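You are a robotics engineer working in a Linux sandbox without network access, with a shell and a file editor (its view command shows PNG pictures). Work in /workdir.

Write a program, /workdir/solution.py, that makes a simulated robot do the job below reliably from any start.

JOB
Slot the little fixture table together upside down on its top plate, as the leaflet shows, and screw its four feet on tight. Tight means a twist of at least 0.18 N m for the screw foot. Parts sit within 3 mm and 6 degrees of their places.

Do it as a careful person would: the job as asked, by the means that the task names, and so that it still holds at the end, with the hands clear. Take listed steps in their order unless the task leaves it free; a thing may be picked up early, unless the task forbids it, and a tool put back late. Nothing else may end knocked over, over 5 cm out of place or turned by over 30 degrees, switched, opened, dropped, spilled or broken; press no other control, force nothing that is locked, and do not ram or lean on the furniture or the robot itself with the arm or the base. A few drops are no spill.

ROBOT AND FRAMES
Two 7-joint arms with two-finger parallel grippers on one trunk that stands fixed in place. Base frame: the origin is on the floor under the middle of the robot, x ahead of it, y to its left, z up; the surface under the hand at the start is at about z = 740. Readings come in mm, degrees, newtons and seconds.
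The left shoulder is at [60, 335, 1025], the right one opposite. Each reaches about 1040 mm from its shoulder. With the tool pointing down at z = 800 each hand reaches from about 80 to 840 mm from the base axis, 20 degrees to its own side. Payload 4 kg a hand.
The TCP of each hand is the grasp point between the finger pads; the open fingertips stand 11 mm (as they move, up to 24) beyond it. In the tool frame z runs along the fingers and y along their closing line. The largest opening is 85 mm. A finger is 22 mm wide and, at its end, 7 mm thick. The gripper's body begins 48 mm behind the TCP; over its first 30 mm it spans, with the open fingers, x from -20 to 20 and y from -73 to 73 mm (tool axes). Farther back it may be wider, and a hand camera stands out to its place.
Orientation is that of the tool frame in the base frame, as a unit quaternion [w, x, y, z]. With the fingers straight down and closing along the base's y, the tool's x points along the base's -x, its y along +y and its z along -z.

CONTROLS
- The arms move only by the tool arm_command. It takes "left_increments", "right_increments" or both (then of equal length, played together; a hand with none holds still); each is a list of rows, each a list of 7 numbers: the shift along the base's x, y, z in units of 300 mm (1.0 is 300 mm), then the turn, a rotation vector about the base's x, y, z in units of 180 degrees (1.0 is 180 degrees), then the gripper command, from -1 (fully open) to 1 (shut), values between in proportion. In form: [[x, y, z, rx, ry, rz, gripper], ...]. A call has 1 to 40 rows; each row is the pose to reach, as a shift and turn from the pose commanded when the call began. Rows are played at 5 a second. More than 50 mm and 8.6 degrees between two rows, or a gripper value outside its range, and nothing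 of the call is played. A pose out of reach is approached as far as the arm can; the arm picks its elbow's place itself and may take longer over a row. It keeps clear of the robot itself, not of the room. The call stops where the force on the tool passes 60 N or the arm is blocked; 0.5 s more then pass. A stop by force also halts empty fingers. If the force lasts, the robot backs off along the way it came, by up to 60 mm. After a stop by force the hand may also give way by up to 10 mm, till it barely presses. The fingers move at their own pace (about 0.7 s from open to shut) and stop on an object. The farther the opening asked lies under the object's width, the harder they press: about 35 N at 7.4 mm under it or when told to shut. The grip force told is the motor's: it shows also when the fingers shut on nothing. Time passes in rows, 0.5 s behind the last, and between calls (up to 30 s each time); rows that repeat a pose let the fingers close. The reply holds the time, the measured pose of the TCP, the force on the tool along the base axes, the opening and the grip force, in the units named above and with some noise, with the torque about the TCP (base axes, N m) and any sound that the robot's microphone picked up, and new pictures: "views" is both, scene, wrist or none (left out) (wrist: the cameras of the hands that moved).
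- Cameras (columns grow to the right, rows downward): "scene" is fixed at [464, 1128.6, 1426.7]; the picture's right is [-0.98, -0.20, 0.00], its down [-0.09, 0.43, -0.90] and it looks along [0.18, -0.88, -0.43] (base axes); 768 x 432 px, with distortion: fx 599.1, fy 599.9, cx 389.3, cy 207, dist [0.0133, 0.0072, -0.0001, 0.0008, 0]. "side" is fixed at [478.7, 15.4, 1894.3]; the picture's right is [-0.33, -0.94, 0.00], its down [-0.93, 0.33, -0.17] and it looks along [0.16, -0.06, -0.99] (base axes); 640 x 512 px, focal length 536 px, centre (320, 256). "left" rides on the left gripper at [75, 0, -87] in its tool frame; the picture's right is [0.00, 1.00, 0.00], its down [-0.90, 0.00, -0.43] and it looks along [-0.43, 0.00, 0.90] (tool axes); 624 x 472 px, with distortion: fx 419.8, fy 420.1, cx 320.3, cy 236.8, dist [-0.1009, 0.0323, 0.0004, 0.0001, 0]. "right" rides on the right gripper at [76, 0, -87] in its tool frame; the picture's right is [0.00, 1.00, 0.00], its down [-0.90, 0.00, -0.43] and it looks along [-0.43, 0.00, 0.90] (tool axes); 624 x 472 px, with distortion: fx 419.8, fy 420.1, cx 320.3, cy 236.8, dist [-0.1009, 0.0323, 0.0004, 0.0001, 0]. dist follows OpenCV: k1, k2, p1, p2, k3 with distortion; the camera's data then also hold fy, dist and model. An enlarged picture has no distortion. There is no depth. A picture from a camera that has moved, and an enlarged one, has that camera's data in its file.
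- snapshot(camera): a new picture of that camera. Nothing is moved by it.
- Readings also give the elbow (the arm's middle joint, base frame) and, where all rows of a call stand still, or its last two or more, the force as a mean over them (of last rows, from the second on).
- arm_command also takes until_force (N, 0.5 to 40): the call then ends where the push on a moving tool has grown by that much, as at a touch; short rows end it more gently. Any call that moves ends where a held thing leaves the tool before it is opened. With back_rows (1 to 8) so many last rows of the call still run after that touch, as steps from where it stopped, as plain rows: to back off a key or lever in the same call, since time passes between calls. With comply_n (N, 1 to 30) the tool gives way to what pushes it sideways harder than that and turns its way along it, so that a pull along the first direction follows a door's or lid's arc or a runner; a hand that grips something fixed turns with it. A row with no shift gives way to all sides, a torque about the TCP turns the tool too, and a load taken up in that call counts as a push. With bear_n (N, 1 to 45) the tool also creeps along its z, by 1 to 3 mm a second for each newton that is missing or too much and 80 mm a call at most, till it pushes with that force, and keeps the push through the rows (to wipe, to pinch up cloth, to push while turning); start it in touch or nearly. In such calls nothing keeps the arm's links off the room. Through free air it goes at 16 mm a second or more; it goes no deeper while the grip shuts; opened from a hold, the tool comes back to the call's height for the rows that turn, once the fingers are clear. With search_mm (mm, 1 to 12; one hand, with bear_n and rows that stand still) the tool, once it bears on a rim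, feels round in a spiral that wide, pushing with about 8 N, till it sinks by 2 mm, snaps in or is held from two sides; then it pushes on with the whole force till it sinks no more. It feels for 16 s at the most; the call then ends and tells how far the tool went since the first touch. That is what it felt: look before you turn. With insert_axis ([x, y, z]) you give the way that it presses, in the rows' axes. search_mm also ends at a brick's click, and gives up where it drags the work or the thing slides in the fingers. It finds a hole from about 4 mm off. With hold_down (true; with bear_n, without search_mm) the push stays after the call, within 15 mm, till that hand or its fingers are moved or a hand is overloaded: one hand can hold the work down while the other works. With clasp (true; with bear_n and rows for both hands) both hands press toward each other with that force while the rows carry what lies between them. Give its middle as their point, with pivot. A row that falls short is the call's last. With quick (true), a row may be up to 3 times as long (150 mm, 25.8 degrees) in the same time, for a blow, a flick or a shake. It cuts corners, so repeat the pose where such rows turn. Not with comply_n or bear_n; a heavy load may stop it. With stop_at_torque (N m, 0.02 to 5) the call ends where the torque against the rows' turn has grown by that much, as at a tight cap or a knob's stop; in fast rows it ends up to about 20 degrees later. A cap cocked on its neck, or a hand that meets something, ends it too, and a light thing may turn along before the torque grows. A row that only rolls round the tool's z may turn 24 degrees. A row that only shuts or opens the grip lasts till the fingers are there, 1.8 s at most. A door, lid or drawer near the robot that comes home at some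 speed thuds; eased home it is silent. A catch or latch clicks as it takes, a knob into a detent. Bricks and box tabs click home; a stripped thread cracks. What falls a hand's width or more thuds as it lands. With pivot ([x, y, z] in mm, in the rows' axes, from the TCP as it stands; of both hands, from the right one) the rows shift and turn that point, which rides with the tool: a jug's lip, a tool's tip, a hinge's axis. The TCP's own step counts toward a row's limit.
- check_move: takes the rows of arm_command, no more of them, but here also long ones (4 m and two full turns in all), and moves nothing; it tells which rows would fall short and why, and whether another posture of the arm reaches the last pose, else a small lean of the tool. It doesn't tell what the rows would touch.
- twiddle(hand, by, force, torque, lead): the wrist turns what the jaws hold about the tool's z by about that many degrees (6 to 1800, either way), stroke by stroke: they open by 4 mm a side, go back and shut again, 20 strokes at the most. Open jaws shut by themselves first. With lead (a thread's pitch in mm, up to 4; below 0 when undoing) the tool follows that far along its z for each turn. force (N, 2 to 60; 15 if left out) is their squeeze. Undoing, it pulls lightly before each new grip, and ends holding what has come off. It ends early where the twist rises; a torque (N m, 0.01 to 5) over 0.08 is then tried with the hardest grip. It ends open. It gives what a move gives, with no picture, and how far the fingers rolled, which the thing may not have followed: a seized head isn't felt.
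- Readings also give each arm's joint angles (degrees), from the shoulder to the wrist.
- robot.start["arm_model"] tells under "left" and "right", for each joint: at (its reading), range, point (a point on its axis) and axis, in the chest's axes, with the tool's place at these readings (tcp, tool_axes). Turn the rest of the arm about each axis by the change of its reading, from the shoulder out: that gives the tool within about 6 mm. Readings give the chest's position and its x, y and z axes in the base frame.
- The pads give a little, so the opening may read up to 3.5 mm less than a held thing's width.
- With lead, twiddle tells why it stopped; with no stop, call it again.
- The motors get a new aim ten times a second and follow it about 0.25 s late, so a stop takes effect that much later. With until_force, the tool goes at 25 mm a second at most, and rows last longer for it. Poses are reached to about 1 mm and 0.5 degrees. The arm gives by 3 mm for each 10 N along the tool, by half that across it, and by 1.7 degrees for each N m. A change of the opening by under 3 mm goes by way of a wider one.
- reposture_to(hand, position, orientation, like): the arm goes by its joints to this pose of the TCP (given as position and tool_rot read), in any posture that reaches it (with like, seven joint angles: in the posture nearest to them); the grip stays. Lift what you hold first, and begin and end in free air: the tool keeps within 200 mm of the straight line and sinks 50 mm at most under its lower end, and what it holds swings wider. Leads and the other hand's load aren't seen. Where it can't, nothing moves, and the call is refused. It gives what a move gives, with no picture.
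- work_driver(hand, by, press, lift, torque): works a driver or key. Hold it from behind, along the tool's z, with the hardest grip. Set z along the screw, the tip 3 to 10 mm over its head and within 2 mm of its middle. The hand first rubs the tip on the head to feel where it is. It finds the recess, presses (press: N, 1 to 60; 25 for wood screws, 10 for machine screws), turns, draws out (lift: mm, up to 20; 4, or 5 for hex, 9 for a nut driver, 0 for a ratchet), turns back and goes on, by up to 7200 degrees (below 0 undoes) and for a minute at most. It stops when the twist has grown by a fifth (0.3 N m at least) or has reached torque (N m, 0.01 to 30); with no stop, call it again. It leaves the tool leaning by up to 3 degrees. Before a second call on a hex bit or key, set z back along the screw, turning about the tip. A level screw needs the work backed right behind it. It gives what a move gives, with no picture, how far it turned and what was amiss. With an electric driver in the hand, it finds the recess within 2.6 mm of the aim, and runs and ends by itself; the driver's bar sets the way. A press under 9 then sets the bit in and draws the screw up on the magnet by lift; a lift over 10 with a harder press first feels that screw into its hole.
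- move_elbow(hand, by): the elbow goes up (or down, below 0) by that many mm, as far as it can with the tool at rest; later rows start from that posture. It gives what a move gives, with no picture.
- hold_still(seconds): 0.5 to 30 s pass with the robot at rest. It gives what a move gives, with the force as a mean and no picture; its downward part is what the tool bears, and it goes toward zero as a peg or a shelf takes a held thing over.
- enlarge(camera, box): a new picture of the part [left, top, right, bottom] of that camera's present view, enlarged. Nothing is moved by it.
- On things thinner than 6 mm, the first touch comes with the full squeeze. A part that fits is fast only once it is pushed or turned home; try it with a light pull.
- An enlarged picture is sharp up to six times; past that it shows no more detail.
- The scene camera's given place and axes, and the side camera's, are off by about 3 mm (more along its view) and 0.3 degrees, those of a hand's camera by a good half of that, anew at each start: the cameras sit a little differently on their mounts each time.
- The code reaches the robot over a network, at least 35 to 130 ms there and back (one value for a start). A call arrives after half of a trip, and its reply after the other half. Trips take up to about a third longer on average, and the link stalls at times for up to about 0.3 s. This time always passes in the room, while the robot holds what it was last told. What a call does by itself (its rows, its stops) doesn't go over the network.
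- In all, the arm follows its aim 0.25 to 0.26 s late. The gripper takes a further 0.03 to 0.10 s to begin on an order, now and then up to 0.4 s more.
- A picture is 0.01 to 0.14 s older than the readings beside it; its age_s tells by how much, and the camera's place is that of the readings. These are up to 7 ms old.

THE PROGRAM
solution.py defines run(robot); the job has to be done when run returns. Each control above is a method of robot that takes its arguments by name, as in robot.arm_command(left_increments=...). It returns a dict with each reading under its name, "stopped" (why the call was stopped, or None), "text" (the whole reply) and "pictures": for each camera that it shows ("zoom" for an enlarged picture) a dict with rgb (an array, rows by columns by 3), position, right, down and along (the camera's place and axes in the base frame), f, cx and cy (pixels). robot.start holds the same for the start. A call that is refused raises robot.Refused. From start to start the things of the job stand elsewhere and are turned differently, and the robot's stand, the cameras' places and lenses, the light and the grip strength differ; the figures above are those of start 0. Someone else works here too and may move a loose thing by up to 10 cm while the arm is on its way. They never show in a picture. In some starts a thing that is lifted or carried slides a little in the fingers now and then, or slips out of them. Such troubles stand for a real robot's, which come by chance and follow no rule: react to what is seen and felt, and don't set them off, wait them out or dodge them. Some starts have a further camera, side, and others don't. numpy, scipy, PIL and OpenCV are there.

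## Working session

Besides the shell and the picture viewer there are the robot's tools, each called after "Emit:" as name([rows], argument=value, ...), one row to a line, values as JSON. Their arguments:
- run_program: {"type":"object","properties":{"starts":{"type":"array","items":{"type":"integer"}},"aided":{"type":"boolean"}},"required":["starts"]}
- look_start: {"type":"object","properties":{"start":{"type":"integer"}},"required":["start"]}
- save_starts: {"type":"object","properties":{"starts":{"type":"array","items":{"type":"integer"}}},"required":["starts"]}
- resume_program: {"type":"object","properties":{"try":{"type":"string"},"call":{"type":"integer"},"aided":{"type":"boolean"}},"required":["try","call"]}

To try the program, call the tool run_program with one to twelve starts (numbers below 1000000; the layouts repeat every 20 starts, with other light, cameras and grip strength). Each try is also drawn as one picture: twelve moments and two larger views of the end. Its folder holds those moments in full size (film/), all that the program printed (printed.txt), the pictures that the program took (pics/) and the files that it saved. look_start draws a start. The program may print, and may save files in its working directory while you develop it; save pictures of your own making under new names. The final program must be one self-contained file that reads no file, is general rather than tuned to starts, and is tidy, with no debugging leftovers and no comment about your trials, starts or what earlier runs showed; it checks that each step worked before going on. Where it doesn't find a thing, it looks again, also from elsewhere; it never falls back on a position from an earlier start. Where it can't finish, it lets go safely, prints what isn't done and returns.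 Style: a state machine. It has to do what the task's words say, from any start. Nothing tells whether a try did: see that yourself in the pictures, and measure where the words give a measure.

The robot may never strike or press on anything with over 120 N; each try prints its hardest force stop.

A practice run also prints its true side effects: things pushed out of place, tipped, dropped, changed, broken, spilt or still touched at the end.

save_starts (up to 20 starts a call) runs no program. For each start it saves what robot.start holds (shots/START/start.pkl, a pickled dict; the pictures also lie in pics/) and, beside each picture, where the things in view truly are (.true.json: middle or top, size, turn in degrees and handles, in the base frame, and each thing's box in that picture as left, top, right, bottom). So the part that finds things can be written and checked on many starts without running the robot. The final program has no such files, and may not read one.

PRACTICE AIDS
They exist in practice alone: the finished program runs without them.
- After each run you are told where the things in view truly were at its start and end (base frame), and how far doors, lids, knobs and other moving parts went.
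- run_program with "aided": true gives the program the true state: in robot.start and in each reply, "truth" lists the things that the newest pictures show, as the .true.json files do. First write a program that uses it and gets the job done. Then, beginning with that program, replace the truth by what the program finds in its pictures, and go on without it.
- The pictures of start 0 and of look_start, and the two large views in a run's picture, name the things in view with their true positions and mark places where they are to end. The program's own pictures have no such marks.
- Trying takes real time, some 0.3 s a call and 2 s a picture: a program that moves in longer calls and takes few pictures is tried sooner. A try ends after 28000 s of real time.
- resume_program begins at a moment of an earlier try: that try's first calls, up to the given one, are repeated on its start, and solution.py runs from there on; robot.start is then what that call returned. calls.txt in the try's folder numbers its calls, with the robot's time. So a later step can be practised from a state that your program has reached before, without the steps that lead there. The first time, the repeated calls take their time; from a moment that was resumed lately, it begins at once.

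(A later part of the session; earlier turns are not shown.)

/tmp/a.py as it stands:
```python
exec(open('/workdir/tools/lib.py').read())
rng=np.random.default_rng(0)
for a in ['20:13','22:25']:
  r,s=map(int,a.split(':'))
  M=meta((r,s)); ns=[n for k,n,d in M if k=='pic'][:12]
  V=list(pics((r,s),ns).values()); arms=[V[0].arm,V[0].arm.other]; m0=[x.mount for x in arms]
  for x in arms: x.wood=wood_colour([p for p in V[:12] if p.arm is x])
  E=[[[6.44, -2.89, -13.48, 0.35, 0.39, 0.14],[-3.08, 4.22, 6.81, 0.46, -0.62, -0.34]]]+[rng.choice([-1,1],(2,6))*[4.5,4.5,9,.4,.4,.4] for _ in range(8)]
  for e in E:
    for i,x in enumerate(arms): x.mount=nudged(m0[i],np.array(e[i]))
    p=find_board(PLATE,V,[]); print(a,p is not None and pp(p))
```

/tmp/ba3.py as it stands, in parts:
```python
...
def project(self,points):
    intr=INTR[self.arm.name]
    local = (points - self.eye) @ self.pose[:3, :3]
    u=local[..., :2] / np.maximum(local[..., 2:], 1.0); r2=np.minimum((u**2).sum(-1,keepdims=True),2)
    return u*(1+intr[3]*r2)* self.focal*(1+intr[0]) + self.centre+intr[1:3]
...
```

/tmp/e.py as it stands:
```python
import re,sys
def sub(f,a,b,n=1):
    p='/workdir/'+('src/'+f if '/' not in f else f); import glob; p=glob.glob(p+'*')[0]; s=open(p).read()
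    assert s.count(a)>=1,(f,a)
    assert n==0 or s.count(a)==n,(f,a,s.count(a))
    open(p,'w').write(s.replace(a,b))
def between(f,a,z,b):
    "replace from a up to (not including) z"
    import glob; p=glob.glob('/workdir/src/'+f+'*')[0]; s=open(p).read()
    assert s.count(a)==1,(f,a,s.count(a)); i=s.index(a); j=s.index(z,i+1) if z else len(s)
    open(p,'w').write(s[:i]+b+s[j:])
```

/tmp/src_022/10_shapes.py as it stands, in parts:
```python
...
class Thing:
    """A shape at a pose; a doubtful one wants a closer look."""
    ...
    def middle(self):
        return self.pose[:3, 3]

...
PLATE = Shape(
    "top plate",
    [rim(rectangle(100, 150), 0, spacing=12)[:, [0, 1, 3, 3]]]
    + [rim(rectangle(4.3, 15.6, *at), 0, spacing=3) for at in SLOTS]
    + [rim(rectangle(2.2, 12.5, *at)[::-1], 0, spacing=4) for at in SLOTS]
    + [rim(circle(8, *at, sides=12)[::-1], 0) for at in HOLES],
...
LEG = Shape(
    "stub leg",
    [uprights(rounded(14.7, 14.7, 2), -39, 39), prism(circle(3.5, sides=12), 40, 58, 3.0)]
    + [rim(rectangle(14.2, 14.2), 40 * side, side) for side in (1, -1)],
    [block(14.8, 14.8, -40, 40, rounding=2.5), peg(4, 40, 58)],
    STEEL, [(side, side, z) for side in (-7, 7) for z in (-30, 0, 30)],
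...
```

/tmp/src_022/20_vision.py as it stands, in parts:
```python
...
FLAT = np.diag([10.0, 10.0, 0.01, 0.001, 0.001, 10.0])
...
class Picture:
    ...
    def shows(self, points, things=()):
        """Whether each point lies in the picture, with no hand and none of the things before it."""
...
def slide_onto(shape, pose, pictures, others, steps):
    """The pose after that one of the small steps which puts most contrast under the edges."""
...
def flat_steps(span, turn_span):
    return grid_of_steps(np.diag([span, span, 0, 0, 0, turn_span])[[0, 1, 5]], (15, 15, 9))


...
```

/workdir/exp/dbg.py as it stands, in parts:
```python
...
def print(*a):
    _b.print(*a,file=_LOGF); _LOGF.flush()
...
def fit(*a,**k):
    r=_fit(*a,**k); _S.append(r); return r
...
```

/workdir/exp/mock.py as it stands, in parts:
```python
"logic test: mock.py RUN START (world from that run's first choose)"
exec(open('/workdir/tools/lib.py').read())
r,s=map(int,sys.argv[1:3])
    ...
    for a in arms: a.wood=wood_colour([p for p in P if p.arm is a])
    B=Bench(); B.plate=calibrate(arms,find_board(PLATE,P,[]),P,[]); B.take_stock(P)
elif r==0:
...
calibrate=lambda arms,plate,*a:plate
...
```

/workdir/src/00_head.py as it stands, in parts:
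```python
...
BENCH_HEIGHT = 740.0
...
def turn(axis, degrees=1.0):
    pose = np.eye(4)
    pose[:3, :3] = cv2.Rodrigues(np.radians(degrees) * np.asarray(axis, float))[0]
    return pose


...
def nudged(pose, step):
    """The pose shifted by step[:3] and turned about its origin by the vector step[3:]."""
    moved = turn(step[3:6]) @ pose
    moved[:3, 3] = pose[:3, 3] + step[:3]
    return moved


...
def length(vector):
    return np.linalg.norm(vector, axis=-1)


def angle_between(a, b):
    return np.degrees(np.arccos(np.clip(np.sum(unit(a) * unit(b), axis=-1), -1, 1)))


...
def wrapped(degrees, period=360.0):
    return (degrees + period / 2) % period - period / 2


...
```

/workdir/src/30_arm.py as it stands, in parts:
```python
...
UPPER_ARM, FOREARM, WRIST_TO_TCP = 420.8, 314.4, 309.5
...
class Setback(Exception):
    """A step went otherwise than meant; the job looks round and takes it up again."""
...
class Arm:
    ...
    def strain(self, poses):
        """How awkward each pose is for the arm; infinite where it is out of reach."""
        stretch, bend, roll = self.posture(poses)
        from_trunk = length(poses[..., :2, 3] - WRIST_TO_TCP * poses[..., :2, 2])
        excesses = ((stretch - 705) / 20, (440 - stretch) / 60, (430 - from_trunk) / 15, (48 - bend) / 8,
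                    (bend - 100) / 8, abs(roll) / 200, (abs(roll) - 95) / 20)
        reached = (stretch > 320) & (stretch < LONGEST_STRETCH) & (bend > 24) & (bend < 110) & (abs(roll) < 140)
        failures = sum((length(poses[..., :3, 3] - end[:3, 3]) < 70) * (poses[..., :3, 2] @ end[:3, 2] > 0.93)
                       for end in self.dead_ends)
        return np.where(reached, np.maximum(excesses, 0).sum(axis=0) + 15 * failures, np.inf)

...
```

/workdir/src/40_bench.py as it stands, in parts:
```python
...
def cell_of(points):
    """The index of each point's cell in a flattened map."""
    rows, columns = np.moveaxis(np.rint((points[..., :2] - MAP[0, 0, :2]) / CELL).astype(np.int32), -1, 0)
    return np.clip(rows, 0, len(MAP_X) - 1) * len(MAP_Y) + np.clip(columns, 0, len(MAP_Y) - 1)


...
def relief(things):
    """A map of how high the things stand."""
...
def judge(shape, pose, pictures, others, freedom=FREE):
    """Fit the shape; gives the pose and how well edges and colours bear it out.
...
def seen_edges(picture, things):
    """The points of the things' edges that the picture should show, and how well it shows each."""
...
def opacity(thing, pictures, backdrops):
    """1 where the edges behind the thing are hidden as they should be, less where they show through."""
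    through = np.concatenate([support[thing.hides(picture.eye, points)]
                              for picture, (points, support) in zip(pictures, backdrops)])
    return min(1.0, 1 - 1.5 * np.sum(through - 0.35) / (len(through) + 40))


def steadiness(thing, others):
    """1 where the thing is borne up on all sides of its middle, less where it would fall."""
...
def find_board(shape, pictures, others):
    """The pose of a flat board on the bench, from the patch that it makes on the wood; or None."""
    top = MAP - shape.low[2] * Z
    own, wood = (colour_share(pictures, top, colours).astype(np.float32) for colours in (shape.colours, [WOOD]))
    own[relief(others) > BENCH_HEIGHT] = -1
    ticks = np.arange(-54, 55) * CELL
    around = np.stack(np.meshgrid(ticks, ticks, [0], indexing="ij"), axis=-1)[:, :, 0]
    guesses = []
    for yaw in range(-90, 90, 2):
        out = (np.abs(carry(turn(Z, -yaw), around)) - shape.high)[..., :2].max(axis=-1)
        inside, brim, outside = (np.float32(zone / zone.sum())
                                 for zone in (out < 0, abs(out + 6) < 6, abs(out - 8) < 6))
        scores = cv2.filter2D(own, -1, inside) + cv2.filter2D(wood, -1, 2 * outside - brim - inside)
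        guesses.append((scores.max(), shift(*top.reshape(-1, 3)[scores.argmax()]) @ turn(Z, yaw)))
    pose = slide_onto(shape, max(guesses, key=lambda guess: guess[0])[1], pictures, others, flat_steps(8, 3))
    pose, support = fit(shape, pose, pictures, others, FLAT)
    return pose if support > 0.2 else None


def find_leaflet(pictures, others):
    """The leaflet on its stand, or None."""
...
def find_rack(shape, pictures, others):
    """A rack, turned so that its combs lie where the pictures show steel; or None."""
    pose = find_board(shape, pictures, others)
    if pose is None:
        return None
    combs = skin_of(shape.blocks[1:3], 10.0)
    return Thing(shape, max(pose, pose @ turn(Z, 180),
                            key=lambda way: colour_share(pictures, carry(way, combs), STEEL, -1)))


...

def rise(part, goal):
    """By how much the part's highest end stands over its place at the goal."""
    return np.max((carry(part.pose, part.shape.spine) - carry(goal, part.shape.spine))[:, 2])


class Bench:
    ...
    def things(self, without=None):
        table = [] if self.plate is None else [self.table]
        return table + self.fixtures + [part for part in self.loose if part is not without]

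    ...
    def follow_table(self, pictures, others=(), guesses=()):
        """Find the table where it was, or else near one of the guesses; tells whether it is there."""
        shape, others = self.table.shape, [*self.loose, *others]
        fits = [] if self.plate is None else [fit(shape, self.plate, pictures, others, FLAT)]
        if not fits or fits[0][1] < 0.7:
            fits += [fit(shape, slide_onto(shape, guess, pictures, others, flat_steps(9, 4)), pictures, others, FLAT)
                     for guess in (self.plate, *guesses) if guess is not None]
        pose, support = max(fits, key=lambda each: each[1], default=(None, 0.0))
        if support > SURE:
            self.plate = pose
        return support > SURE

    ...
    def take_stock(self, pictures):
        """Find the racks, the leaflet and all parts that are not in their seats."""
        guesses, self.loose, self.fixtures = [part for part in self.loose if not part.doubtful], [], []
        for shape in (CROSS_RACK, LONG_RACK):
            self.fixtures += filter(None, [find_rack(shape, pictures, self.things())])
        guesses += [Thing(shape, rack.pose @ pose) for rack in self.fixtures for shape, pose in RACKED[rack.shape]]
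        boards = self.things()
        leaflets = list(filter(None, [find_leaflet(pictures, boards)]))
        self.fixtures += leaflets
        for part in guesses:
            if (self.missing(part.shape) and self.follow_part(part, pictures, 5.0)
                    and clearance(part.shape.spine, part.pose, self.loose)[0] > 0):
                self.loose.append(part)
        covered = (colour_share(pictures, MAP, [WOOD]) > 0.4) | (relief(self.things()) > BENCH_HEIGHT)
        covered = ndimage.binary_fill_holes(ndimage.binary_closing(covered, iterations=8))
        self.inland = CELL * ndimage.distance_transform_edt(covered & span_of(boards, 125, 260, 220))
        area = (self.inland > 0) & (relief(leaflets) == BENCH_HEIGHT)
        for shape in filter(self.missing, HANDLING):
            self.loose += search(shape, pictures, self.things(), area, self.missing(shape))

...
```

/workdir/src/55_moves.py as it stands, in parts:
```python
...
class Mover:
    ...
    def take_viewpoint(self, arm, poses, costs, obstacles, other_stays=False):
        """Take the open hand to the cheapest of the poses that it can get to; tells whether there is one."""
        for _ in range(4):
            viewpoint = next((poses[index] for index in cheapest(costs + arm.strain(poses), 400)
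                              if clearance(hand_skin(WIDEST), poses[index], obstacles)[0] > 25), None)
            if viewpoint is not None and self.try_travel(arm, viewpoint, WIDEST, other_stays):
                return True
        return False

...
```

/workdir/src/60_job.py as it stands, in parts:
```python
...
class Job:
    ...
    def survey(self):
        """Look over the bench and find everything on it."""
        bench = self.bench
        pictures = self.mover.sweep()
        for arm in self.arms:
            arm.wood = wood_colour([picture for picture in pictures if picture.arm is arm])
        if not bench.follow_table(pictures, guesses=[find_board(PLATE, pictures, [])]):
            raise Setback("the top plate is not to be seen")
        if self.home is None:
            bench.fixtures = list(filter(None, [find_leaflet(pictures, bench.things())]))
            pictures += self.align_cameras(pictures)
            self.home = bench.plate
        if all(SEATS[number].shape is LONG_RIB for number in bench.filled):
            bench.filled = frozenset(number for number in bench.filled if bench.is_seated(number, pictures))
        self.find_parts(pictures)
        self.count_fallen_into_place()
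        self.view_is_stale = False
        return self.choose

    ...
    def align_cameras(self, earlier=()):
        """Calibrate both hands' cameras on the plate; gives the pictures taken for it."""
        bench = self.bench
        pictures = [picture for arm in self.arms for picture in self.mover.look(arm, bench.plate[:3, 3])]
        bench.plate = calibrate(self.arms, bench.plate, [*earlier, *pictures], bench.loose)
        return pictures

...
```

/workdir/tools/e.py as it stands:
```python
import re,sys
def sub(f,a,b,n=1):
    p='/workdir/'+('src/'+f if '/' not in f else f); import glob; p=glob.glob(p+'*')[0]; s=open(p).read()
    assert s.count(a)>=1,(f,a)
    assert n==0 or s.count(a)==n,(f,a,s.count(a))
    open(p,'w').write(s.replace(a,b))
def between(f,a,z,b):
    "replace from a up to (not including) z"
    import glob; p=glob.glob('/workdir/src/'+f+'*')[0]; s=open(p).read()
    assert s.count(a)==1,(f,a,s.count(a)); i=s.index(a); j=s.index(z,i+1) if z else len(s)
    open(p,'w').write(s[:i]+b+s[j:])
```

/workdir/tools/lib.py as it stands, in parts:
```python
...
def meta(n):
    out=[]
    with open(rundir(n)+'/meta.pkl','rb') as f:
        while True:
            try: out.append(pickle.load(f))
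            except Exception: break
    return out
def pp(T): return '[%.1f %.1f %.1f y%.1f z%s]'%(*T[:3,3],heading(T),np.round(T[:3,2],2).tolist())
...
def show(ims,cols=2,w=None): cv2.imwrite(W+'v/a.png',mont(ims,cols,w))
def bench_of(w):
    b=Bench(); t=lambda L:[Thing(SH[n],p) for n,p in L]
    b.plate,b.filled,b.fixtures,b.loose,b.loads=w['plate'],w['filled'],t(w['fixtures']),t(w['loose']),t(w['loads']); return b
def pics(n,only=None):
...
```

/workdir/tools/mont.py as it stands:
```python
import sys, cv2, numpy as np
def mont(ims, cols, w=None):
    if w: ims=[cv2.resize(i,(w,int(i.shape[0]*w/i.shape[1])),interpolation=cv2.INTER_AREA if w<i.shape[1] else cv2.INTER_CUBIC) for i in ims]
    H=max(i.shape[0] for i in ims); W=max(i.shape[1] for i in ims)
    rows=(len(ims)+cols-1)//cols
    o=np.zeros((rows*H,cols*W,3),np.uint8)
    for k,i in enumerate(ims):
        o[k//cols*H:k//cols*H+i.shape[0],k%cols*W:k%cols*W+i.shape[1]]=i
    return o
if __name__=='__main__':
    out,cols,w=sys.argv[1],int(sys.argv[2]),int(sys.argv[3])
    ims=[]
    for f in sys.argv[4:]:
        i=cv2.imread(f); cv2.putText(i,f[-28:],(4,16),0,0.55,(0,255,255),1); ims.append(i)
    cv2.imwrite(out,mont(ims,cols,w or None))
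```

```bash
cd /workdir && cat > /tmp/ed.py <<'E'
exec(open('/workdir/tools/e.py').read())
sub('40','''    """The pose of a flat board on the bench, from the patch that it makes on the wood; or None."""''','''    """The likeliest pose of a flat board, from the patch that it makes on the wood, and its edges' support."""''')
sub('40','''        scores = cv2.filter2D(own, -1, inside) + cv2.filter2D(wood, -1, 2 * outside - brim - inside)
''','''        scores = sum(cv2.filter2D(share, -1, weights, borderType=cv2.BORDER_CONSTANT)
                     for share, weights in ((own, inside), (wood, 2 * outside - brim - inside)))
''')
sub('40','''    pose, support = fit(shape, pose, pictures, others, FLAT)
    return pose if support > 0.2 else None
''','''    return fit(shape, pose, pictures, others, FLAT)
''')
sub('40','''    pose = find_board(shape, pictures, others)
    if pose is None:
''','''    pose, support = find_board(shape, pictures, others)
    if support < 0.2:
''')
sub('60','''        if not bench.follow_table(pictures, guesses=[find_board(PLATE, pictures, [])]):
            raise Setback("the top plate is not to be seen")
        if self.home is None:
            bench.fixtures = list(filter(None, [find_leaflet(pictures, bench.things())]))
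            pictures += self.align_cameras(pictures)
            self.home = bench.plate
''','''        guess, _ = find_board(PLATE, pictures, [])
        if self.home is None:
            bench.plate = guess
            bench.fixtures = list(filter(None, [find_leaflet(pictures, bench.things())]))
            pictures += self.align_cameras(pictures)
        if not bench.follow_table(pictures, guesses=[guess]):
            raise Setback("the top plate is not to be seen")
        if self.home is None:
            self.home = bench.plate
''')
sub('60','''        bench.plate = calibrate(self.arms, bench.plate, [*earlier, *pictures], bench.loose)
''','''        for _ in range(4):
            bench.plate = calibrate(self.arms, bench.plate, [*earlier, *pictures], bench.loose)
''')
sub('40','''        fits = [] if self.plate is None else [fit(shape, self.plate, pictures, others, FLAT)]
        if not fits or fits[0][1] < 0.7:
            fits += [fit(shape, slide_onto(shape, guess, pictures, others, flat_steps(9, 4)), pictures, others, FLAT)
                     for guess in (self.plate, *guesses) if guess is not None]
        pose, support = max(fits, key=lambda each: each[1], default=(None, 0.0))
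''','''        fits = [fit(shape, self.plate, pictures, others, FLAT)]
        if fits[0][1] < 0.7:
            fits += [fit(shape, slide_onto(shape, guess, pictures, others, flat_steps(9, 4)), pictures, others, FLAT)
                     for guess in (self.plate, *guesses)]
        pose, support = max(fits, key=lambda each: each[1])
''')
sub('tools/stock','''B.plate=calibrate(arms,find_board(PLATE,P,[]),P,[]); B.take_stock(P)''','''B.plate=find_board(PLATE,P,[])[0]
    for _ in range(4): B.plate=calibrate(arms,B.plate,P[:20],[])
    B.take_stock(P)''')
sub('exp/mock.py','find_board(PLATE,P,[]),','find_board(PLATE,P,[])[0],')
E
python3 /tmp/ed.py; sed -i 's/p=find_board(PLATE,V,\[\]); print(a,p is not None and pp(p))/p,u=find_board(PLATE,V,[]); print(a,pp(p)[:24],round(u,2),end="; ")/' /tmp/a.py; export OMP_NUM_THREADS=1; python3 /tmp/a.py > /tmp/o1 & tools/stock 22:4 22:2; wait; cat /tmp/o1
```

```text
22 4 87s missing [0, 0, 0, 0, 0] []
     (845 127 t0 0.76) (654 454 t0 0.72) (535 159 t90 0.70) (555 341 t0 0.68) | next (720 254 0.44*0.54) (555 311 0.35*0.68)
     (914 -319 t0 0.77) (716 -484 t47 0.77) (517 -107 t0 0.77) (622 -142 t0 0.74) | next (986 -608 0.34*1.00) (900 588 0.30*1.00)
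22 2 80s missing [0, 0, 1, 0, 1] ['stub leg@[498.0, 28.0, 755.0] off 263', 'screw foot@[488.0, -255.0, 749.0] off 243']
     (834 -6 t0 0.84) (537 382 t0 0.80) (536 284 t0 0.77) | next (507 42 0.40*1.00) (507 42 0.37*1.00)
     (773 -559 t0 0.89) (898 -370 t0 0.88) (721 -187 t0 0.81) | next (493 -258 0.45*0.98) (1015 -656 0.44*1.00)
20:13 [702.0 42.8 746.0 y-1.9  0.39; 20:13 [702.0 34.5 746.0 y0.1 z 0.39; 20:13 [706.7 41.4 746.0 y-0.7  0.49; 20:13 [700.1 48.6 746.0 y-0.3  0.41; 20:13 [689.3 39.3 746.0 y-0.0  0.53; 20:13 [703.7 40.4 746.0 y0.3 z 0.4; 20:13 [707.8 33.4 746.0 y0.1 z 0.51; 20:13 [702.1 40.2 746.0 y0.6 z 0.4; 20:13 [710.8 33.7 746.0 y-0.1  0.46; 22:25 [705.3 91.2 746.0 y-0.1  0.43; 22:25 [688.9 96.0 746.0 y0.1 z 0.64; 22:25 [710.2 90.6 746.0 y-0.0  0.52; 22:25 [710.5 90.9 746.0 y-0.0  0.56; 22:25 [708.0 96.1 746.0 y0.3 z 0.64; 22:25 [690.8 93.8 746.0 y0.2 z 0.73; 22:25 [704.2 80.0 746.0 y0.2 z 0.41; 22:25 [694.9 97.0 746.0 y-0.3  0.59; 22:25 [710.7 88.1 746.0 y0.2 z 0.46; 
```

```bash
cd /workdir && cat > /tmp/a.py <<'E'
exec(open('/workdir/tools/lib.py').read())
M=meta((22,2)); end=min([n for k,n,d in M if k=='state' and d['name']=='choose']+[999])
st=[d for k,n,d in M if k=='state' and d['name']=='choose'][0]
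P=pics((22,2),range(end+1)); ims=[]
for c in ([498,28,755.],[488,-255,749.]):
  c=np.array(c); k=0
  print(st['ground'].ravel()[cell_of(c)],[st['ground'].ravel()[cell_of(c+[d,0,0])] for d in range(-8,24,4)])
  for n,p in P.items():
    if p.shows(c[None])[0]:
        u=p.project(c).astype(int); im=cv2.copyMakeBorder(p.rgb[:,:,::-1],80,80,80,80,0)[u[1]:u[1]+160,u[0]:u[0]+160]; im=cv2.resize(im,None,fx=1.3,fy=1.3); cv2.putText(im,str(n),(4,20),0,.7,(0,255,255),2); ims.append(im)
show(ims,6)
E
python3 /tmp/a.py
```

```text
0.0 [np.float16(0.0), np.float16(0.0), np.float16(0.0), np.float16(0.0), np.float16(0.0), np.float16(0.0), np.float16(0.0), np.float16(0.0)]
0.0 [np.float16(0.0), np.float16(0.0), np.float16(0.0), np.float16(0.0), np.float16(0.0), np.float16(4.0), np.float16(8.0), np.float16(12.0)]
```

View /workdir/v/a.png

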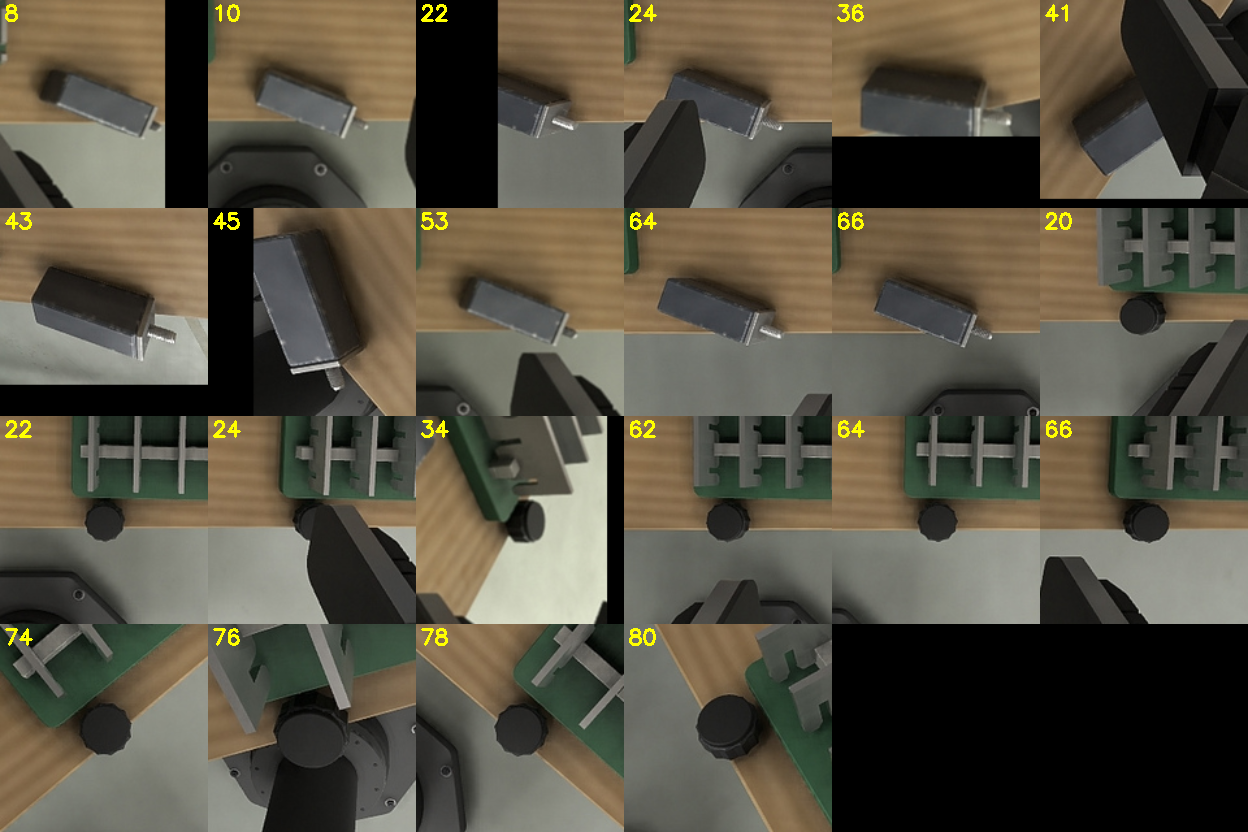

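```bash
cd /workdir && cat > /tmp/ed.py <<'E'
exec(open('/workdir/tools/e.py').read())
sub('40','''def rise(part, goal):''','''def hull_of(area):
    """The area of the map with its bays filled."""
    area = area.astype(np.uint8)
    return cv2.fillConvexPoly(area, cv2.convexHull(cv2.findNonZero(area)), 1) > 0


def rise(part, goal):''')
sub('40','''        area = (self.inland > 0) & (relief(leaflets) == BENCH_HEIGHT)''','''        area = hull_of(self.inland > 0) & (relief(leaflets) == BENCH_HEIGHT)''')
E
python3 /tmp/ed.py; export OMP_NUM_THREADS=1; tools/stock 22:2 > /tmp/o1 & cat > /tmp/a.py <<'E'
exec(open('/workdir/tools/lib.py').read())
ims=[]
for d in sorted(glob.glob(W+'runs/02[12]_*')):
  st=[x for k,n,x in meta(d) if k=='state' and x['name']=='choose'][0]; g=st['ground'].astype(float); g=g*100 if g.max()<=1 else g; B=bench_of(st['world'])
  im=np.dstack([hull_of(g>0)*120,(g>0)*120+(g>25)*80,np.clip((relief(B.things())-740)*5,0,255)]).astype(np.uint8); im[int((B.plate[0,3]-220-380)/4)]=255; im=im[::-1,::-1].copy(); cv2.putText(im,d[-7:],(4,20),0,.6,(0,255,255),1); ims.append(im)
show(ims,4,320)
E
python3 /tmp/a.py; wait; cat /tmp/o1
```

```text
22 2 77s missing [0, 0, 0, 0, 0] []
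     (834 -6 t0 0.84) (537 382 t0 0.80) (536 284 t0 0.77) (499 36 t89 0.71) | next (788 195 0.48*0.44) (748 -189 0.33*0.63)
     (773 -559 t0 0.89) (898 -370 t0 0.88) (721 -187 t0 0.81) (488 -255 t0 0.81) | next (1015 -656 0.44*1.00) (1055 -662 0.37*1.00)
```

View /workdir/v/a.png

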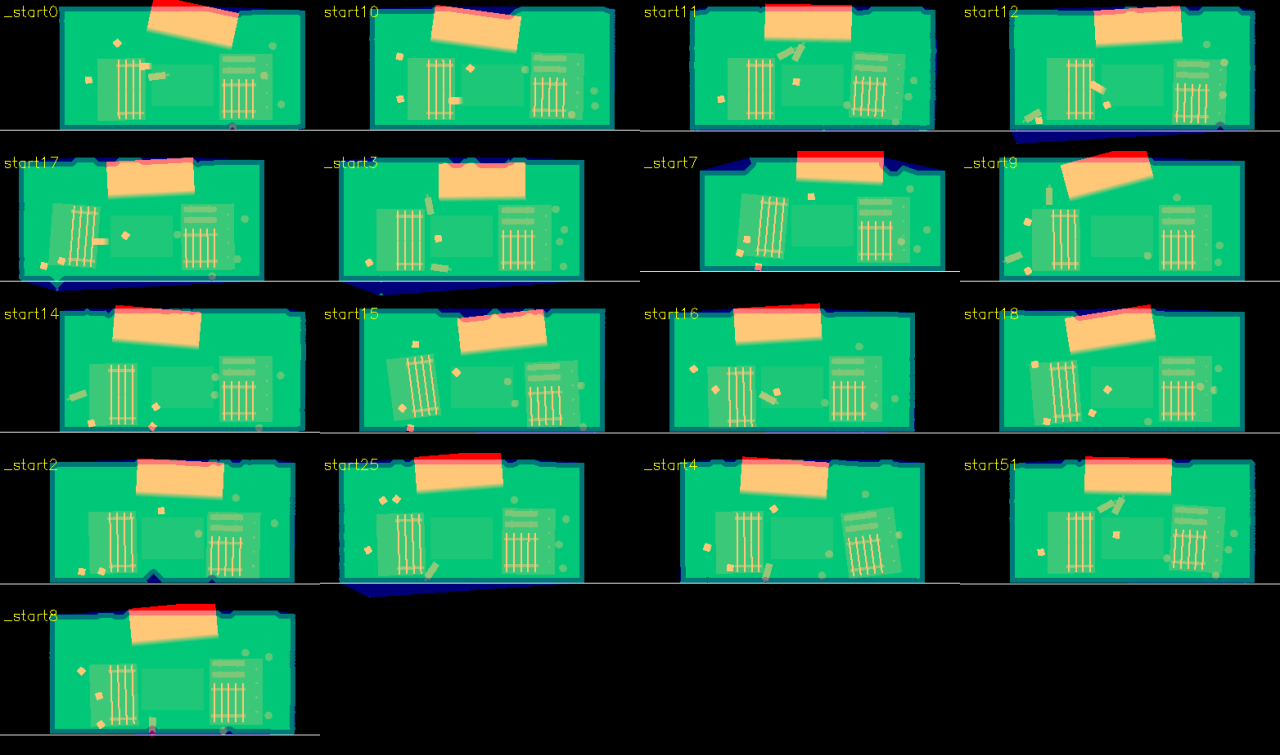

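```bash
cd /workdir; tools/mocks 22:8 22:4; grep -n -B6 -A12 "no way" /tmp/mock8/log.txt | cut -c1-190 | head -70
```

```text
22:8 filled 19 setbacks 0 t 1085.999999999999 real 41 cpu 41 elbows 9
#106 draw_near WARN no way right [528 387 818 y15 t125>15] [400 -500 1000 y-0 t180>180]
#106 draw_near WARN unwind right [ 80.  76.  30.  42.  31.  40. -84.]
#319 fetch WARN no way left [419 -8 913 y156 t139>-24] [400 500 1000 y-0 t180>180]
#319 fetch WARN unwind left [ 64.  21.  11. 129. 109.  17.  44.]
#322 fetch  s-4 out of reach other arm
#322 fetch WARN no way left [419 -8 947 y156 t139>-24] [400 500 1000 y-0 t180>180]
22:4 filled 19 setbacks 0 t 1143.999999999998 real 43 cpu 44 elbows 9
#149 set_down WARN no way right [500 169 819 y164 t150>-16] [522 458 855 y30 t120>30]
#149 set_down WARN unwind right [ 47.  61. -32.  65.  64.  69.  70.]
#152 set_down WARN no way right [399 -498 1032 y1 t179>154] [522 458 855 y30 t120>30]
   PLAN stub leg [535 159 754 y-91 t90>164] right grasp [-19 0 35 y-0 t120>-0] c5 rest [540 468 780 y30]
#152 set_down Setback: the right hand has no clear way.
#788 start_thread  s71 WARN flip
#799 tighten WARN unwind right [-37.  79. -74. 103. -19.   2.  28.]
80-   #104 r t114 until_=5 n=16 [573.9 400.2 784.9] F [1 1 0] Tz 0.0 w 30 J [ 73  85  27  25  29  45 -79] s-22 
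81-   #105 r t115 n=2 [573.9 400.2 784.9] F [1 1 0] Tz 0.0 w 48.0 J [ 73  85  27  25  29  45 -79] s-22 
82-   #106 r t117 n=5 [528.  387.9 818.2] F [1 1 0] Tz 0.0 w 48.0 J [ 80  76  30  42  31  40 -84] s-26 
83-  part stub leg True  [0. 0. 0. 0. 0. 0.]
84-STATE choose #107 seat 0 t117 real3 cpu4 mem157
85-STATE draw_near #107 seat 0 t117 real4 cpu4 mem157
86:  WARN no way right [528.0 387.9 818.2 y15 t125>15] [400.0 -500.0 1000.0 y-0 t180>180]
87-  WARN unwind right [ 80.  76.  30.  42.  31.  40. -84.]
88-   #108 r t119 by=300 [528.  387.9 818.2] F [1 1 0] Tz 0.0 w 48.0 J [ 71  75   0  41  65  48 -95] s2
89-   #109 r t123 n=20 [ 528.   387.9 1040. ] F [1 1 0] Tz 0.0 w 48.0 J [ 70  63  -7  27  57  64 -70] s11 
90-   #110 r t126  [ 701.  -199.3 1035.4] F [1 1 0] Tz 0.0 w 48.0 J [ 16  38 -11  61  30  69 -23] s8 
91-   #111 r t129  [ 398.9 -498.3 1032.3] F [1 1 0] Tz 0.0 w 48.0 J [-38  12 -14  96   3  73  24] s4 
92-   #113 r t131 n=5 [ 400. -500. 1000.] F [1 1 0] Tz 0.0 w 48.0 J [-38  13 -14 101   3  66  23] s4 
93-   #115 l t133 n=10 [645.7 223.8 910. ] F [-1 -1  0] Tz 0.0 w 30.0 J [ 14  38   5  79  -1  52 -10] s-2 
94-   #117 l t136 n=10 [809.6  39.7 785.7] F [-1 -1  0] Tz 0.0 w 30.0 J [ 25  76   8  22  -1  67 -24] s-4 
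95-   #118 l t139 until_=3 n=11 [809.5  39.7 765.7] F [-1 -1  0] Tz 0.0 w 30.0 J [ 25  77   8  23  -1  64 -24] s-4 
96-   #120 r t141 n=9 [ 652.8 -291.   907.7] F [1 1 0] Tz 0.0 w 30.0 J [ -4  40 -15  76  12  56 -13] s10 
97-   #122 r t144 n=9 [ 810.7 -160.3  785.5] F [1 1 0] Tz 0.0 w 30.0 J [ 11  70 -11  36  15  61 -20] s12 
98-   #123 r t146 until_=3 n=11 [ 810.7 -160.3  765.5] F [1 1 0] Tz 0.0 w 30.0 J [ 11  71 -10  37  15  59 -20] s12 
--
247-   #318 r t355 n=2 [536.3 -30.2 786. ] F [1 1 0] Tz 0.0 w 22.0 J [45 71 -3 43 28 95 38] s5 
248-   #319 r t356 n=5 [536.4   5.5 831.7] F [1 1 0] Tz 0.0 w 22.0 J [ 47  73  -3  29  28 106  42] s6 
249-  seated 3 True  
250-STATE choose #321 seat 3 t356 real10 cpu11 mem157
251-  PLAN cross rib [634.4 -405.4 774.0 y-0] right grasp [0.0 0.0 20.3 y0 t180>0] c0.0 seat
252-STATE fetch #321 seat 4 t356 real11 cpu11 mem157
253:  WARN no way left [419.2 -8.4 913.1 y156 t139>-24] [400.0 500.0 1000.0 y-0 t180>180]
254-  WARN unwind left [ 64.  21.  11. 129. 109.  17.  44.]
255-   #322 l t359 n=12 [419.2  -8.4 947.7] F [-1 -1  0] Tz 0.0 w 85.0 J [ 69  16  16 126  84  15  71] s-4 out of reach other arm
256:  WARN no way left [419.2 -8.4 947.7 y156 t139>-24] [400.0 500.0 1000.0 y-0 t180>180]
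257-   #324 r t362 n=9 [ 592.4 -229.3  843.4] F [1 1 0] Tz 0.0 w 22.0 J [20 46  1 78 16 62 11] s0 
258-   #326 r t364 n=9 [ 634.4 -405.4  852.3] F [1 1 0] Tz 0.0 w 22.0 J [-6 46  2 73 -2 61  9] s0 
259-  part cross rib True  [0. 0. 0. 0. 0. 0.]
260-   #328 r t368 until_=9 n=14 [ 634.4 -405.4  794.3] F [1 1 0] Tz 0.0 w 22.0 J [-7 51  2 76 -2 54  9] s0 
261-   #329 r t369 n=2 [ 634.4 -405.4  794.3] F [1 1 0] Tz 0.0 w 4 J [-7 51  2 76 -2 54  9] s0 
262-   #330 r t370 n=5 [ 634.4 -405.4  839.3] F [1 1 0] Tz 0.0 w 4 J [-6 47  2 74 -2 59  9] s0 
263-STATE deliver #330 seat 4 t370 real12 cpu12 mem157
264-STATE slot_in #330 seat 4 t370 real12 cpu12 mem157
265-   #332 r t372 n=7 [ 624.6 -272.5  890. ] F [1 1 0] Tz 0.0 w 4 J [ 7 42  2 73 -2 64 -4] s0 
266-   #334 r t374 n=7 [ 618.7 -192.7  840.3] F [1 1 0] Tz 0.0 w 4 J [ 15  47   2  75  -2  59 -12] s0 
267-   #336 l t377 n=12 [ 468.8  -15.  1100. ] F [-1 -1  0] Tz 0.0 w 85.0 J [ 47   5   9 106  -8  28 118] s0 
268-   #338 l t380 n=11 [ 537.1  -24.1 1100. ] F [-1 -1  0] Tz 0.0 w 85.0 J [ 32  16  14  96 -54  45  89] s-4 
```

```bash
cd /workdir && cat > /tmp/ed.py <<'E'
exec(open('/workdir/tools/e.py').read())
sub('30','''        from_trunk = length(poses[..., :2, 3] - WRIST_TO_TCP * poses[..., :2, 2])
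        excesses = ((stretch - 705) / 20, (440 - stretch) / 60, (430 - from_trunk) / 15, (48 - bend) / 8,
                    (bend - 100) / 8, abs(roll) / 200, (abs(roll) - 95) / 20)
''','''        wrist = poses[..., :2, 3] - WRIST_TO_TCP * poses[..., :2, 2]
        excesses = ((stretch - 705) / 20, (440 - stretch) / 60, (430 - length(wrist)) / 15,
                    (-self.side * wrist[..., 1] - 60) / 15, (48 - bend) / 8, (bend - 100) / 8,
                    abs(roll) / 200, (abs(roll) - 95) / 20)
''')
sub('tools/stock','''    out=[]
''','''    out=[]; os.makedirs(W+'worlds',exist_ok=True); t_=lambda L:[(x.shape.name,x.pose) for x in L]
    pickle.dump(dict(plate=B.plate,filled=B.filled,fixtures=t_(B.fixtures),loose=t_(B.loose),loads=[],ground=B.inland),open(W+'worlds/%d.pkl'%(s%20),'wb'))
''')
E
python3 /tmp/ed.py; mkdir -p worlds; cat > /tmp/a.py <<'E'
exec(open('/workdir/tools/lib.py').read())
for d in sorted(glob.glob(W+'runs/02[012]_*')):
  s=int(d.split('start')[-1]); st=[x for k,n,x in meta(d) if k=='state' and x['name']=='choose'][0]
  ok=len(st['world']['loose'])==19 and st['ground'].dtype!=bool
  if ok: pickle.dump(dict(st['world'],ground=st['ground']),open(W+'worlds/%d.pkl'%(s%20),'wb'))
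  else: print(d)
E
python3 /tmp/a.py; ls worlds
```

```text
/workdir/runs/020_start1
/workdir/runs/020_start13
/workdir/runs/020_start19
/workdir/runs/020_start6
/workdir/runs/021_start12
/workdir/runs/022_start2
0.pkl
10.pkl
11.pkl
14.pkl
15.pkl
16.pkl
17.pkl
18.pkl
3.pkl
4.pkl
5.pkl
7.pkl
8.pkl
9.pkl
```

```bash
cd /workdir; export OMP_NUM_THREADS=1; tools/stock 20:1 20:13 20:19 > /tmp/o1 & tools/stock 20:6 21:12 22:2; wait; cat /tmp/o1
```

```text
20 6 57s missing [0, 0, 0, 0, 0] []
     (589 514 t0 0.89) (719 515 t0 0.82) (863 568 t0 0.80) (731 237 t0 0.77) | next (941 67 0.49*0.80) (934 39 0.46*0.76)
     (706 -387 t0 0.87) (648 -382 t0 0.86) (770 -55 t0 0.83) (667 -72 t0 0.82) | next (1040 682 0.44*1.00) (1024 682 0.42*1.00)
21 12 91s missing [0, 0, 1, 0, 0] ['stub leg@[691.0, 118.0, 787.0] off 103']
     (526 395 t0 0.81) (603 63 t0 0.81) (550 425 t89 0.74) | next (688 105 0.50*0.80) (685 112 0.39*1.00)
     (900 -424 t0 0.86) (811 -509 t0 0.82) (652 -503 t0 0.81) (493 -490 t130 0.70) | next (1045 -659 0.48*1.00) (1038 -654 0.40*1.00)
22 2 94s missing [0, 0, 0, 0, 0] []
     (834 -6 t0 0.84) (537 382 t0 0.80) (536 284 t0 0.77) (499 36 t89 0.71) | next (788 195 0.48*0.44) (748 -189 0.33*0.63)
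     (773 -559 t0 0.89) (898 -370 t0 0.88) (721 -187 t0 0.81) (488 -255 t0 0.81) | next (1015 -656 0.44*1.00) (1055 -662 0.37*1.00)
20 1 57s missing [0, 0, 0, 0, 0] []
     (562 195 t0 0.86) (496 458 t0 0.86) (594 436 t0 0.78) (751 185 t89 0.66) | next (552 332 0.49*0.44) (784 335 0.44*0.41)
     (880 -240 t0 0.84) (501 -368 t0 0.75) (589 -32 t0 0.72) (844 -415 t89 0.67) | next (517 471 0.35*0.89) (515 470 0.36*0.86)
20 13 66s missing [0, 0, 0, 0, 0] []
     (784 485 t0 0.79) (720 425 t0 0.79) (888 397 t0 0.78) (563 137 t90 0.70) | next (588 140 0.32*0.65) (551 304 0.42*0.40)
     (650 -461 t0 0.82) (606 -108 t0 0.81) (789 -64 t0 0.77) (775 -383 t0 0.75) | next (590 132 0.35*0.91) (590 124 0.39*0.81)
20 19 64s missing [0, 0, 0, 0, 1] ['screw foot@[518.0, -483.0, 749.0] off 173']
     (560 390 t0 0.85) (671 417 t0 0.85) (827 383 t0 0.84) (560 55 t0 0.84) | next (692 -200 0.33*0.57) (570 176 0.44*0.42)
     (675 -555 t0 0.85) (642 -226 t0 0.82) (713 -199 t0 0.79) | next (521 -476 0.44*1.00) (522 -484 0.54*0.80)
```

```bash
cd /workdir && cat > tools/crop <<'E'
#!/usr/bin/env python3
"crop RUN START x y z [first last]: crops round a point, with worlds/N drawn"
exec(open('/workdir/tools/lib.py').read())
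r,s,*c=map(int,sys.argv[1:]); M=meta((r,s)); end=min([n for k,n,d in M if k=='state' and d['name']=='choose']+[999])
P=pics((r,s),range(*c[3:5]) if c[3:] else range(end+1)); c=np.array(c[:3],float); ims=[]
for n,p in P.items():
    if p.shows(c[None])[0]:
        h=int(65*p.focal/length(p.eye-c)); u=p.project(c).astype(int); im=cv2.copyMakeBorder(p.rgb[:,:,::-1],h,h,h,h,0)[u[1]:u[1]+2*h,u[0]:u[0]+2*h]; im=cv2.resize(im,(208,208)); cv2.putText(im,str(n),(4,20),0,.7,(0,255,255),2); ims.append(im)
show(ims[-12:],6)
E
chmod +x tools/crop; tools/crop 21 12 691 118 787; cp v/a.png v/b.png; tools/crop 20 19 518 -483 749; python3 -c "
import cv2,numpy as np
a,b=cv2.imread('v/b.png'),cv2.imread('v/a.png'); b=cv2.copyMakeBorder(b,0,0,0,a.shape[1]-b.shape[1],0); cv2.imwrite('v/a.png',np.vstack([a,b]))"; grep "SEARCH stub\|thing stub" runs/021_start12/log.txt | head -12 | cut -c1-200
```

```text
  SEARCH stub leg [526.4 395.7 780.0 y6] 0.82 [603.4 64.0 785.9 y22] 0.74 [550.0 424.9 755.0 y-179 t90>120] 0.64 [688.4 109.1 782.4 y69 t48>58] 0.59 | next (556 416 0.49*1.00) (552 420 0.33*0.80)
  SEARCH stub leg [550.6 424.9 755.3 y-135 t91>121] 0.63 [688.3 109.1 782.5 y68 t47>58] 0.53 | next (563 404 0.32*0.76) (1060 -339 0.22*1.00)
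  thing stub leg [526.5 395.8 780.0 y8]
  thing stub leg [603.6 63.6 785.9 y21]
  thing stub leg [550.6 424.9 755.3 y-135 t91>121]
  thing stub leg [688.3 109.1 782.5 y68 t47>58]
  SEARCH stub leg [550.5 424.6 755.0 y-88 t90>121] 0.62 | next (685 0 0.53*0.51) (687 -19 0.52*0.52)
  SEARCH stub leg [550.7 424.7 755.0 y-97 t90>121] 0.63 | next (685 0 0.53*0.51) (687 -19 0.52*0.52)
  thing stub leg [526.4 395.8 780.0 y6]
  thing stub leg [684.5 388.3 780.0 y75]
  thing stub leg [800.8 397.0 780.0 y-59]
  thing stub leg [550.7 424.7 755.0 y-97 t90>121]
```

View /workdir/v/a.png

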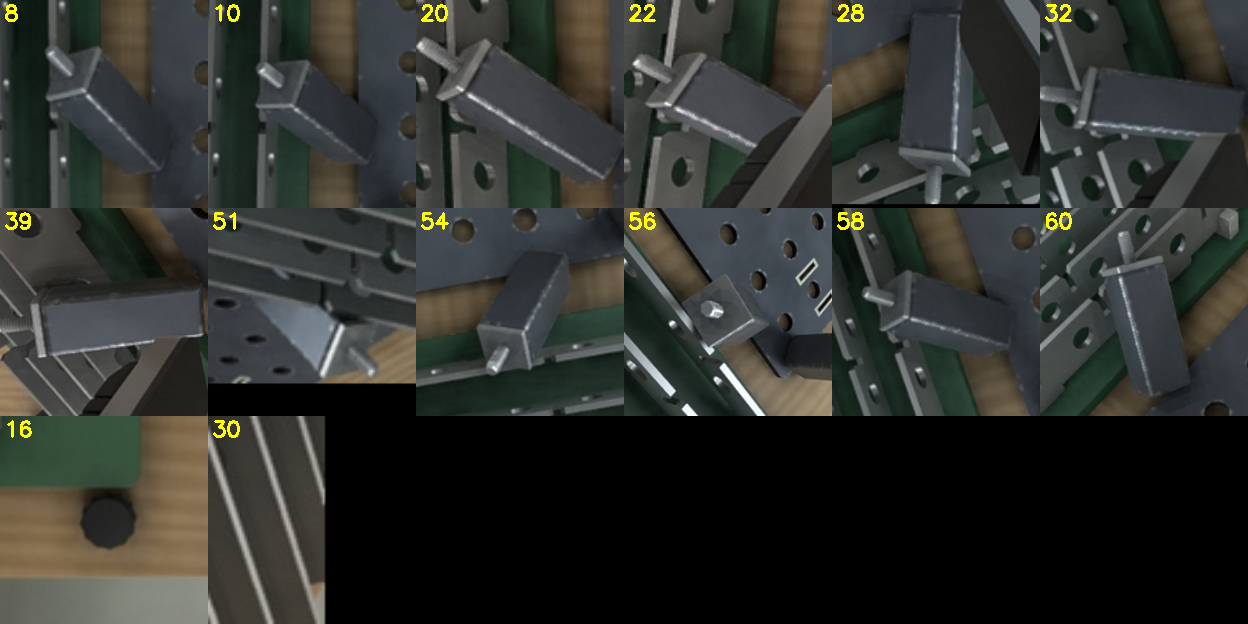

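```bash
cd /workdir && cat > /tmp/a.py <<'E'
exec(open('/workdir/tools/lib.py').read())
rng=np.random.default_rng(0)
for r,s in map(eval,sys.argv[1:]):
    M=meta((r,s)); end=min([n for k,n,d in M if k=='state' and d['name']=='choose']+[999]); st=[d for k,n,d in M if k=='state' and d['name']=='choose'][0]
    P=list(pics((r,s),range(end+1)).values()); arms=[P[0].arm,P[0].arm.other]; B=bench_of(st['world'])
    for _ in range(3): B.plate=calibrate(arms,B.plate,P[:20],[])
    for L in B.loose:
      if L.shape is LEG and 10<angle_between(L.pose[:3,2],Z)<85:
        o=B.things(L); bd=[seen_edges(p,o) for p in P]; V=[p for p in P if p.shows(L.middle[None])[0]]
        R=[judge(LEG,L.pose,V,o)]+[judge(LEG,nudged(L.pose,rng.normal(size=6)*[3,3,3,4,4,4])@turn(Z,a),V,o) for a in range(0,90,4)]
        print(s,'start',pp(L.pose),'%.2f'%R[0][1],np.round([x[1] for x in R[1:]],2))
        for p,sc in sorted(R,key=lambda x:-x[1])[:3]: print('  ',pp(p),'roll %.0f'%wrapped(np.degrees(np.arctan2(p[2,1],p[2,0])),90),'%.2f'%sc,'op %.2f'%opacity(Thing(LEG,p),P,bd),steadiness(Thing(LEG,p),o))
E
export OMP_NUM_THREADS=1; python3 /tmp/a.py 21,12 21,0 > /tmp/o1 & python3 /tmp/a.py 21,10 21,17; wait; cat /tmp/o1
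```

```text
10 start [623.9 117.9 778.9 y91.7 z[-0.01, 0.5, 0.87]] 0.80 [0.8  0.48 0.35 0.8  0.68 0.46 0.34 0.37 0.33 0.38 0.48 0.32 0.46 0.34 0.35 0.38 0.54 0.45 0.3  0.65 0.48 0.41 0.8 ]
   [624.3 118.0 781.6 y93.8 z[-0.03, 0.51, 0.86]] roll -1 0.80 op 1.00 1.0
   [624.3 118.0 781.7 y93.5 z[-0.03, 0.51, 0.86]] roll -0 0.80 op 1.00 1.0
   [624.3 118.0 781.7 y93.5 z[-0.03, 0.51, 0.86]] roll -0 0.80 op 1.00 1.0
17 start [674.8 289.0 779.4 y89.7 z[-0.01, 0.68, 0.73]] 0.82 [0.42 0.76 0.8  0.48 0.76 0.4  0.47 0.42 0.56 0.44 0.41 0.43 0.4  0.33 0.42 0.49 0.35 0.43 0.58 0.45 0.46 0.82 0.35]
   [674.7 291.2 778.9 y89.0 z[-0.0, 0.66, 0.75]] roll 1 0.82 op 0.95 1.0
   [674.7 291.3 779.0 y179.5 z[-0.0, 0.66, 0.75]] roll 1 0.82 op 0.94 1.0
   [674.7 291.3 779.0 y89.1 z[-0.0, 0.67, 0.75]] roll 1 0.80 op 0.94 1.0
12 start [688.3 109.1 782.5 y68.2 z[0.39, 0.62, 0.68]] 0.58 [0.54 0.47 0.43 0.65 0.56 0.64 0.36 0.38 0.36 0.49 0.44 0.33 0.38 0.48 0.4  0.41 0.41 0.4  0.41 0.44 0.47 0.38 0.71]
   [687.0 113.3 780.5 y161.9 z[0.44, 0.56, 0.7]] roll -27 0.71 op 1.00 1.0
   [688.2 112.9 779.9 y83.0 z[0.41, 0.57, 0.71]] roll -21 0.65 op 1.00 1.0
   [684.5 110.9 778.5 y91.6 z[0.45, 0.57, 0.69]] roll -30 0.64 op 1.00 1.0
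0 start [793.4 71.3 781.6 y90.1 z[-0.02, 0.43, 0.9]] 0.79 [0.36 0.67 0.79 0.55 0.79 0.36 0.51 0.49 0.4  0.48 0.38 0.45 0.36 0.31 0.35 0.66 0.33 0.33 0.33 0.4  0.3  0.78 0.36]
   [792.8 71.2 782.5 y90.0 z[-0.01, 0.45, 0.89]] roll 1 0.79 op 1.00 1.0
   [792.8 71.2 782.5 y90.0 z[-0.01, 0.45, 0.89]] roll 1 0.79 op 1.00 1.0
   [792.8 71.2 782.5 y90.1 z[-0.01, 0.45, 0.89]] roll 1 0.79 op 1.00 1.0
```

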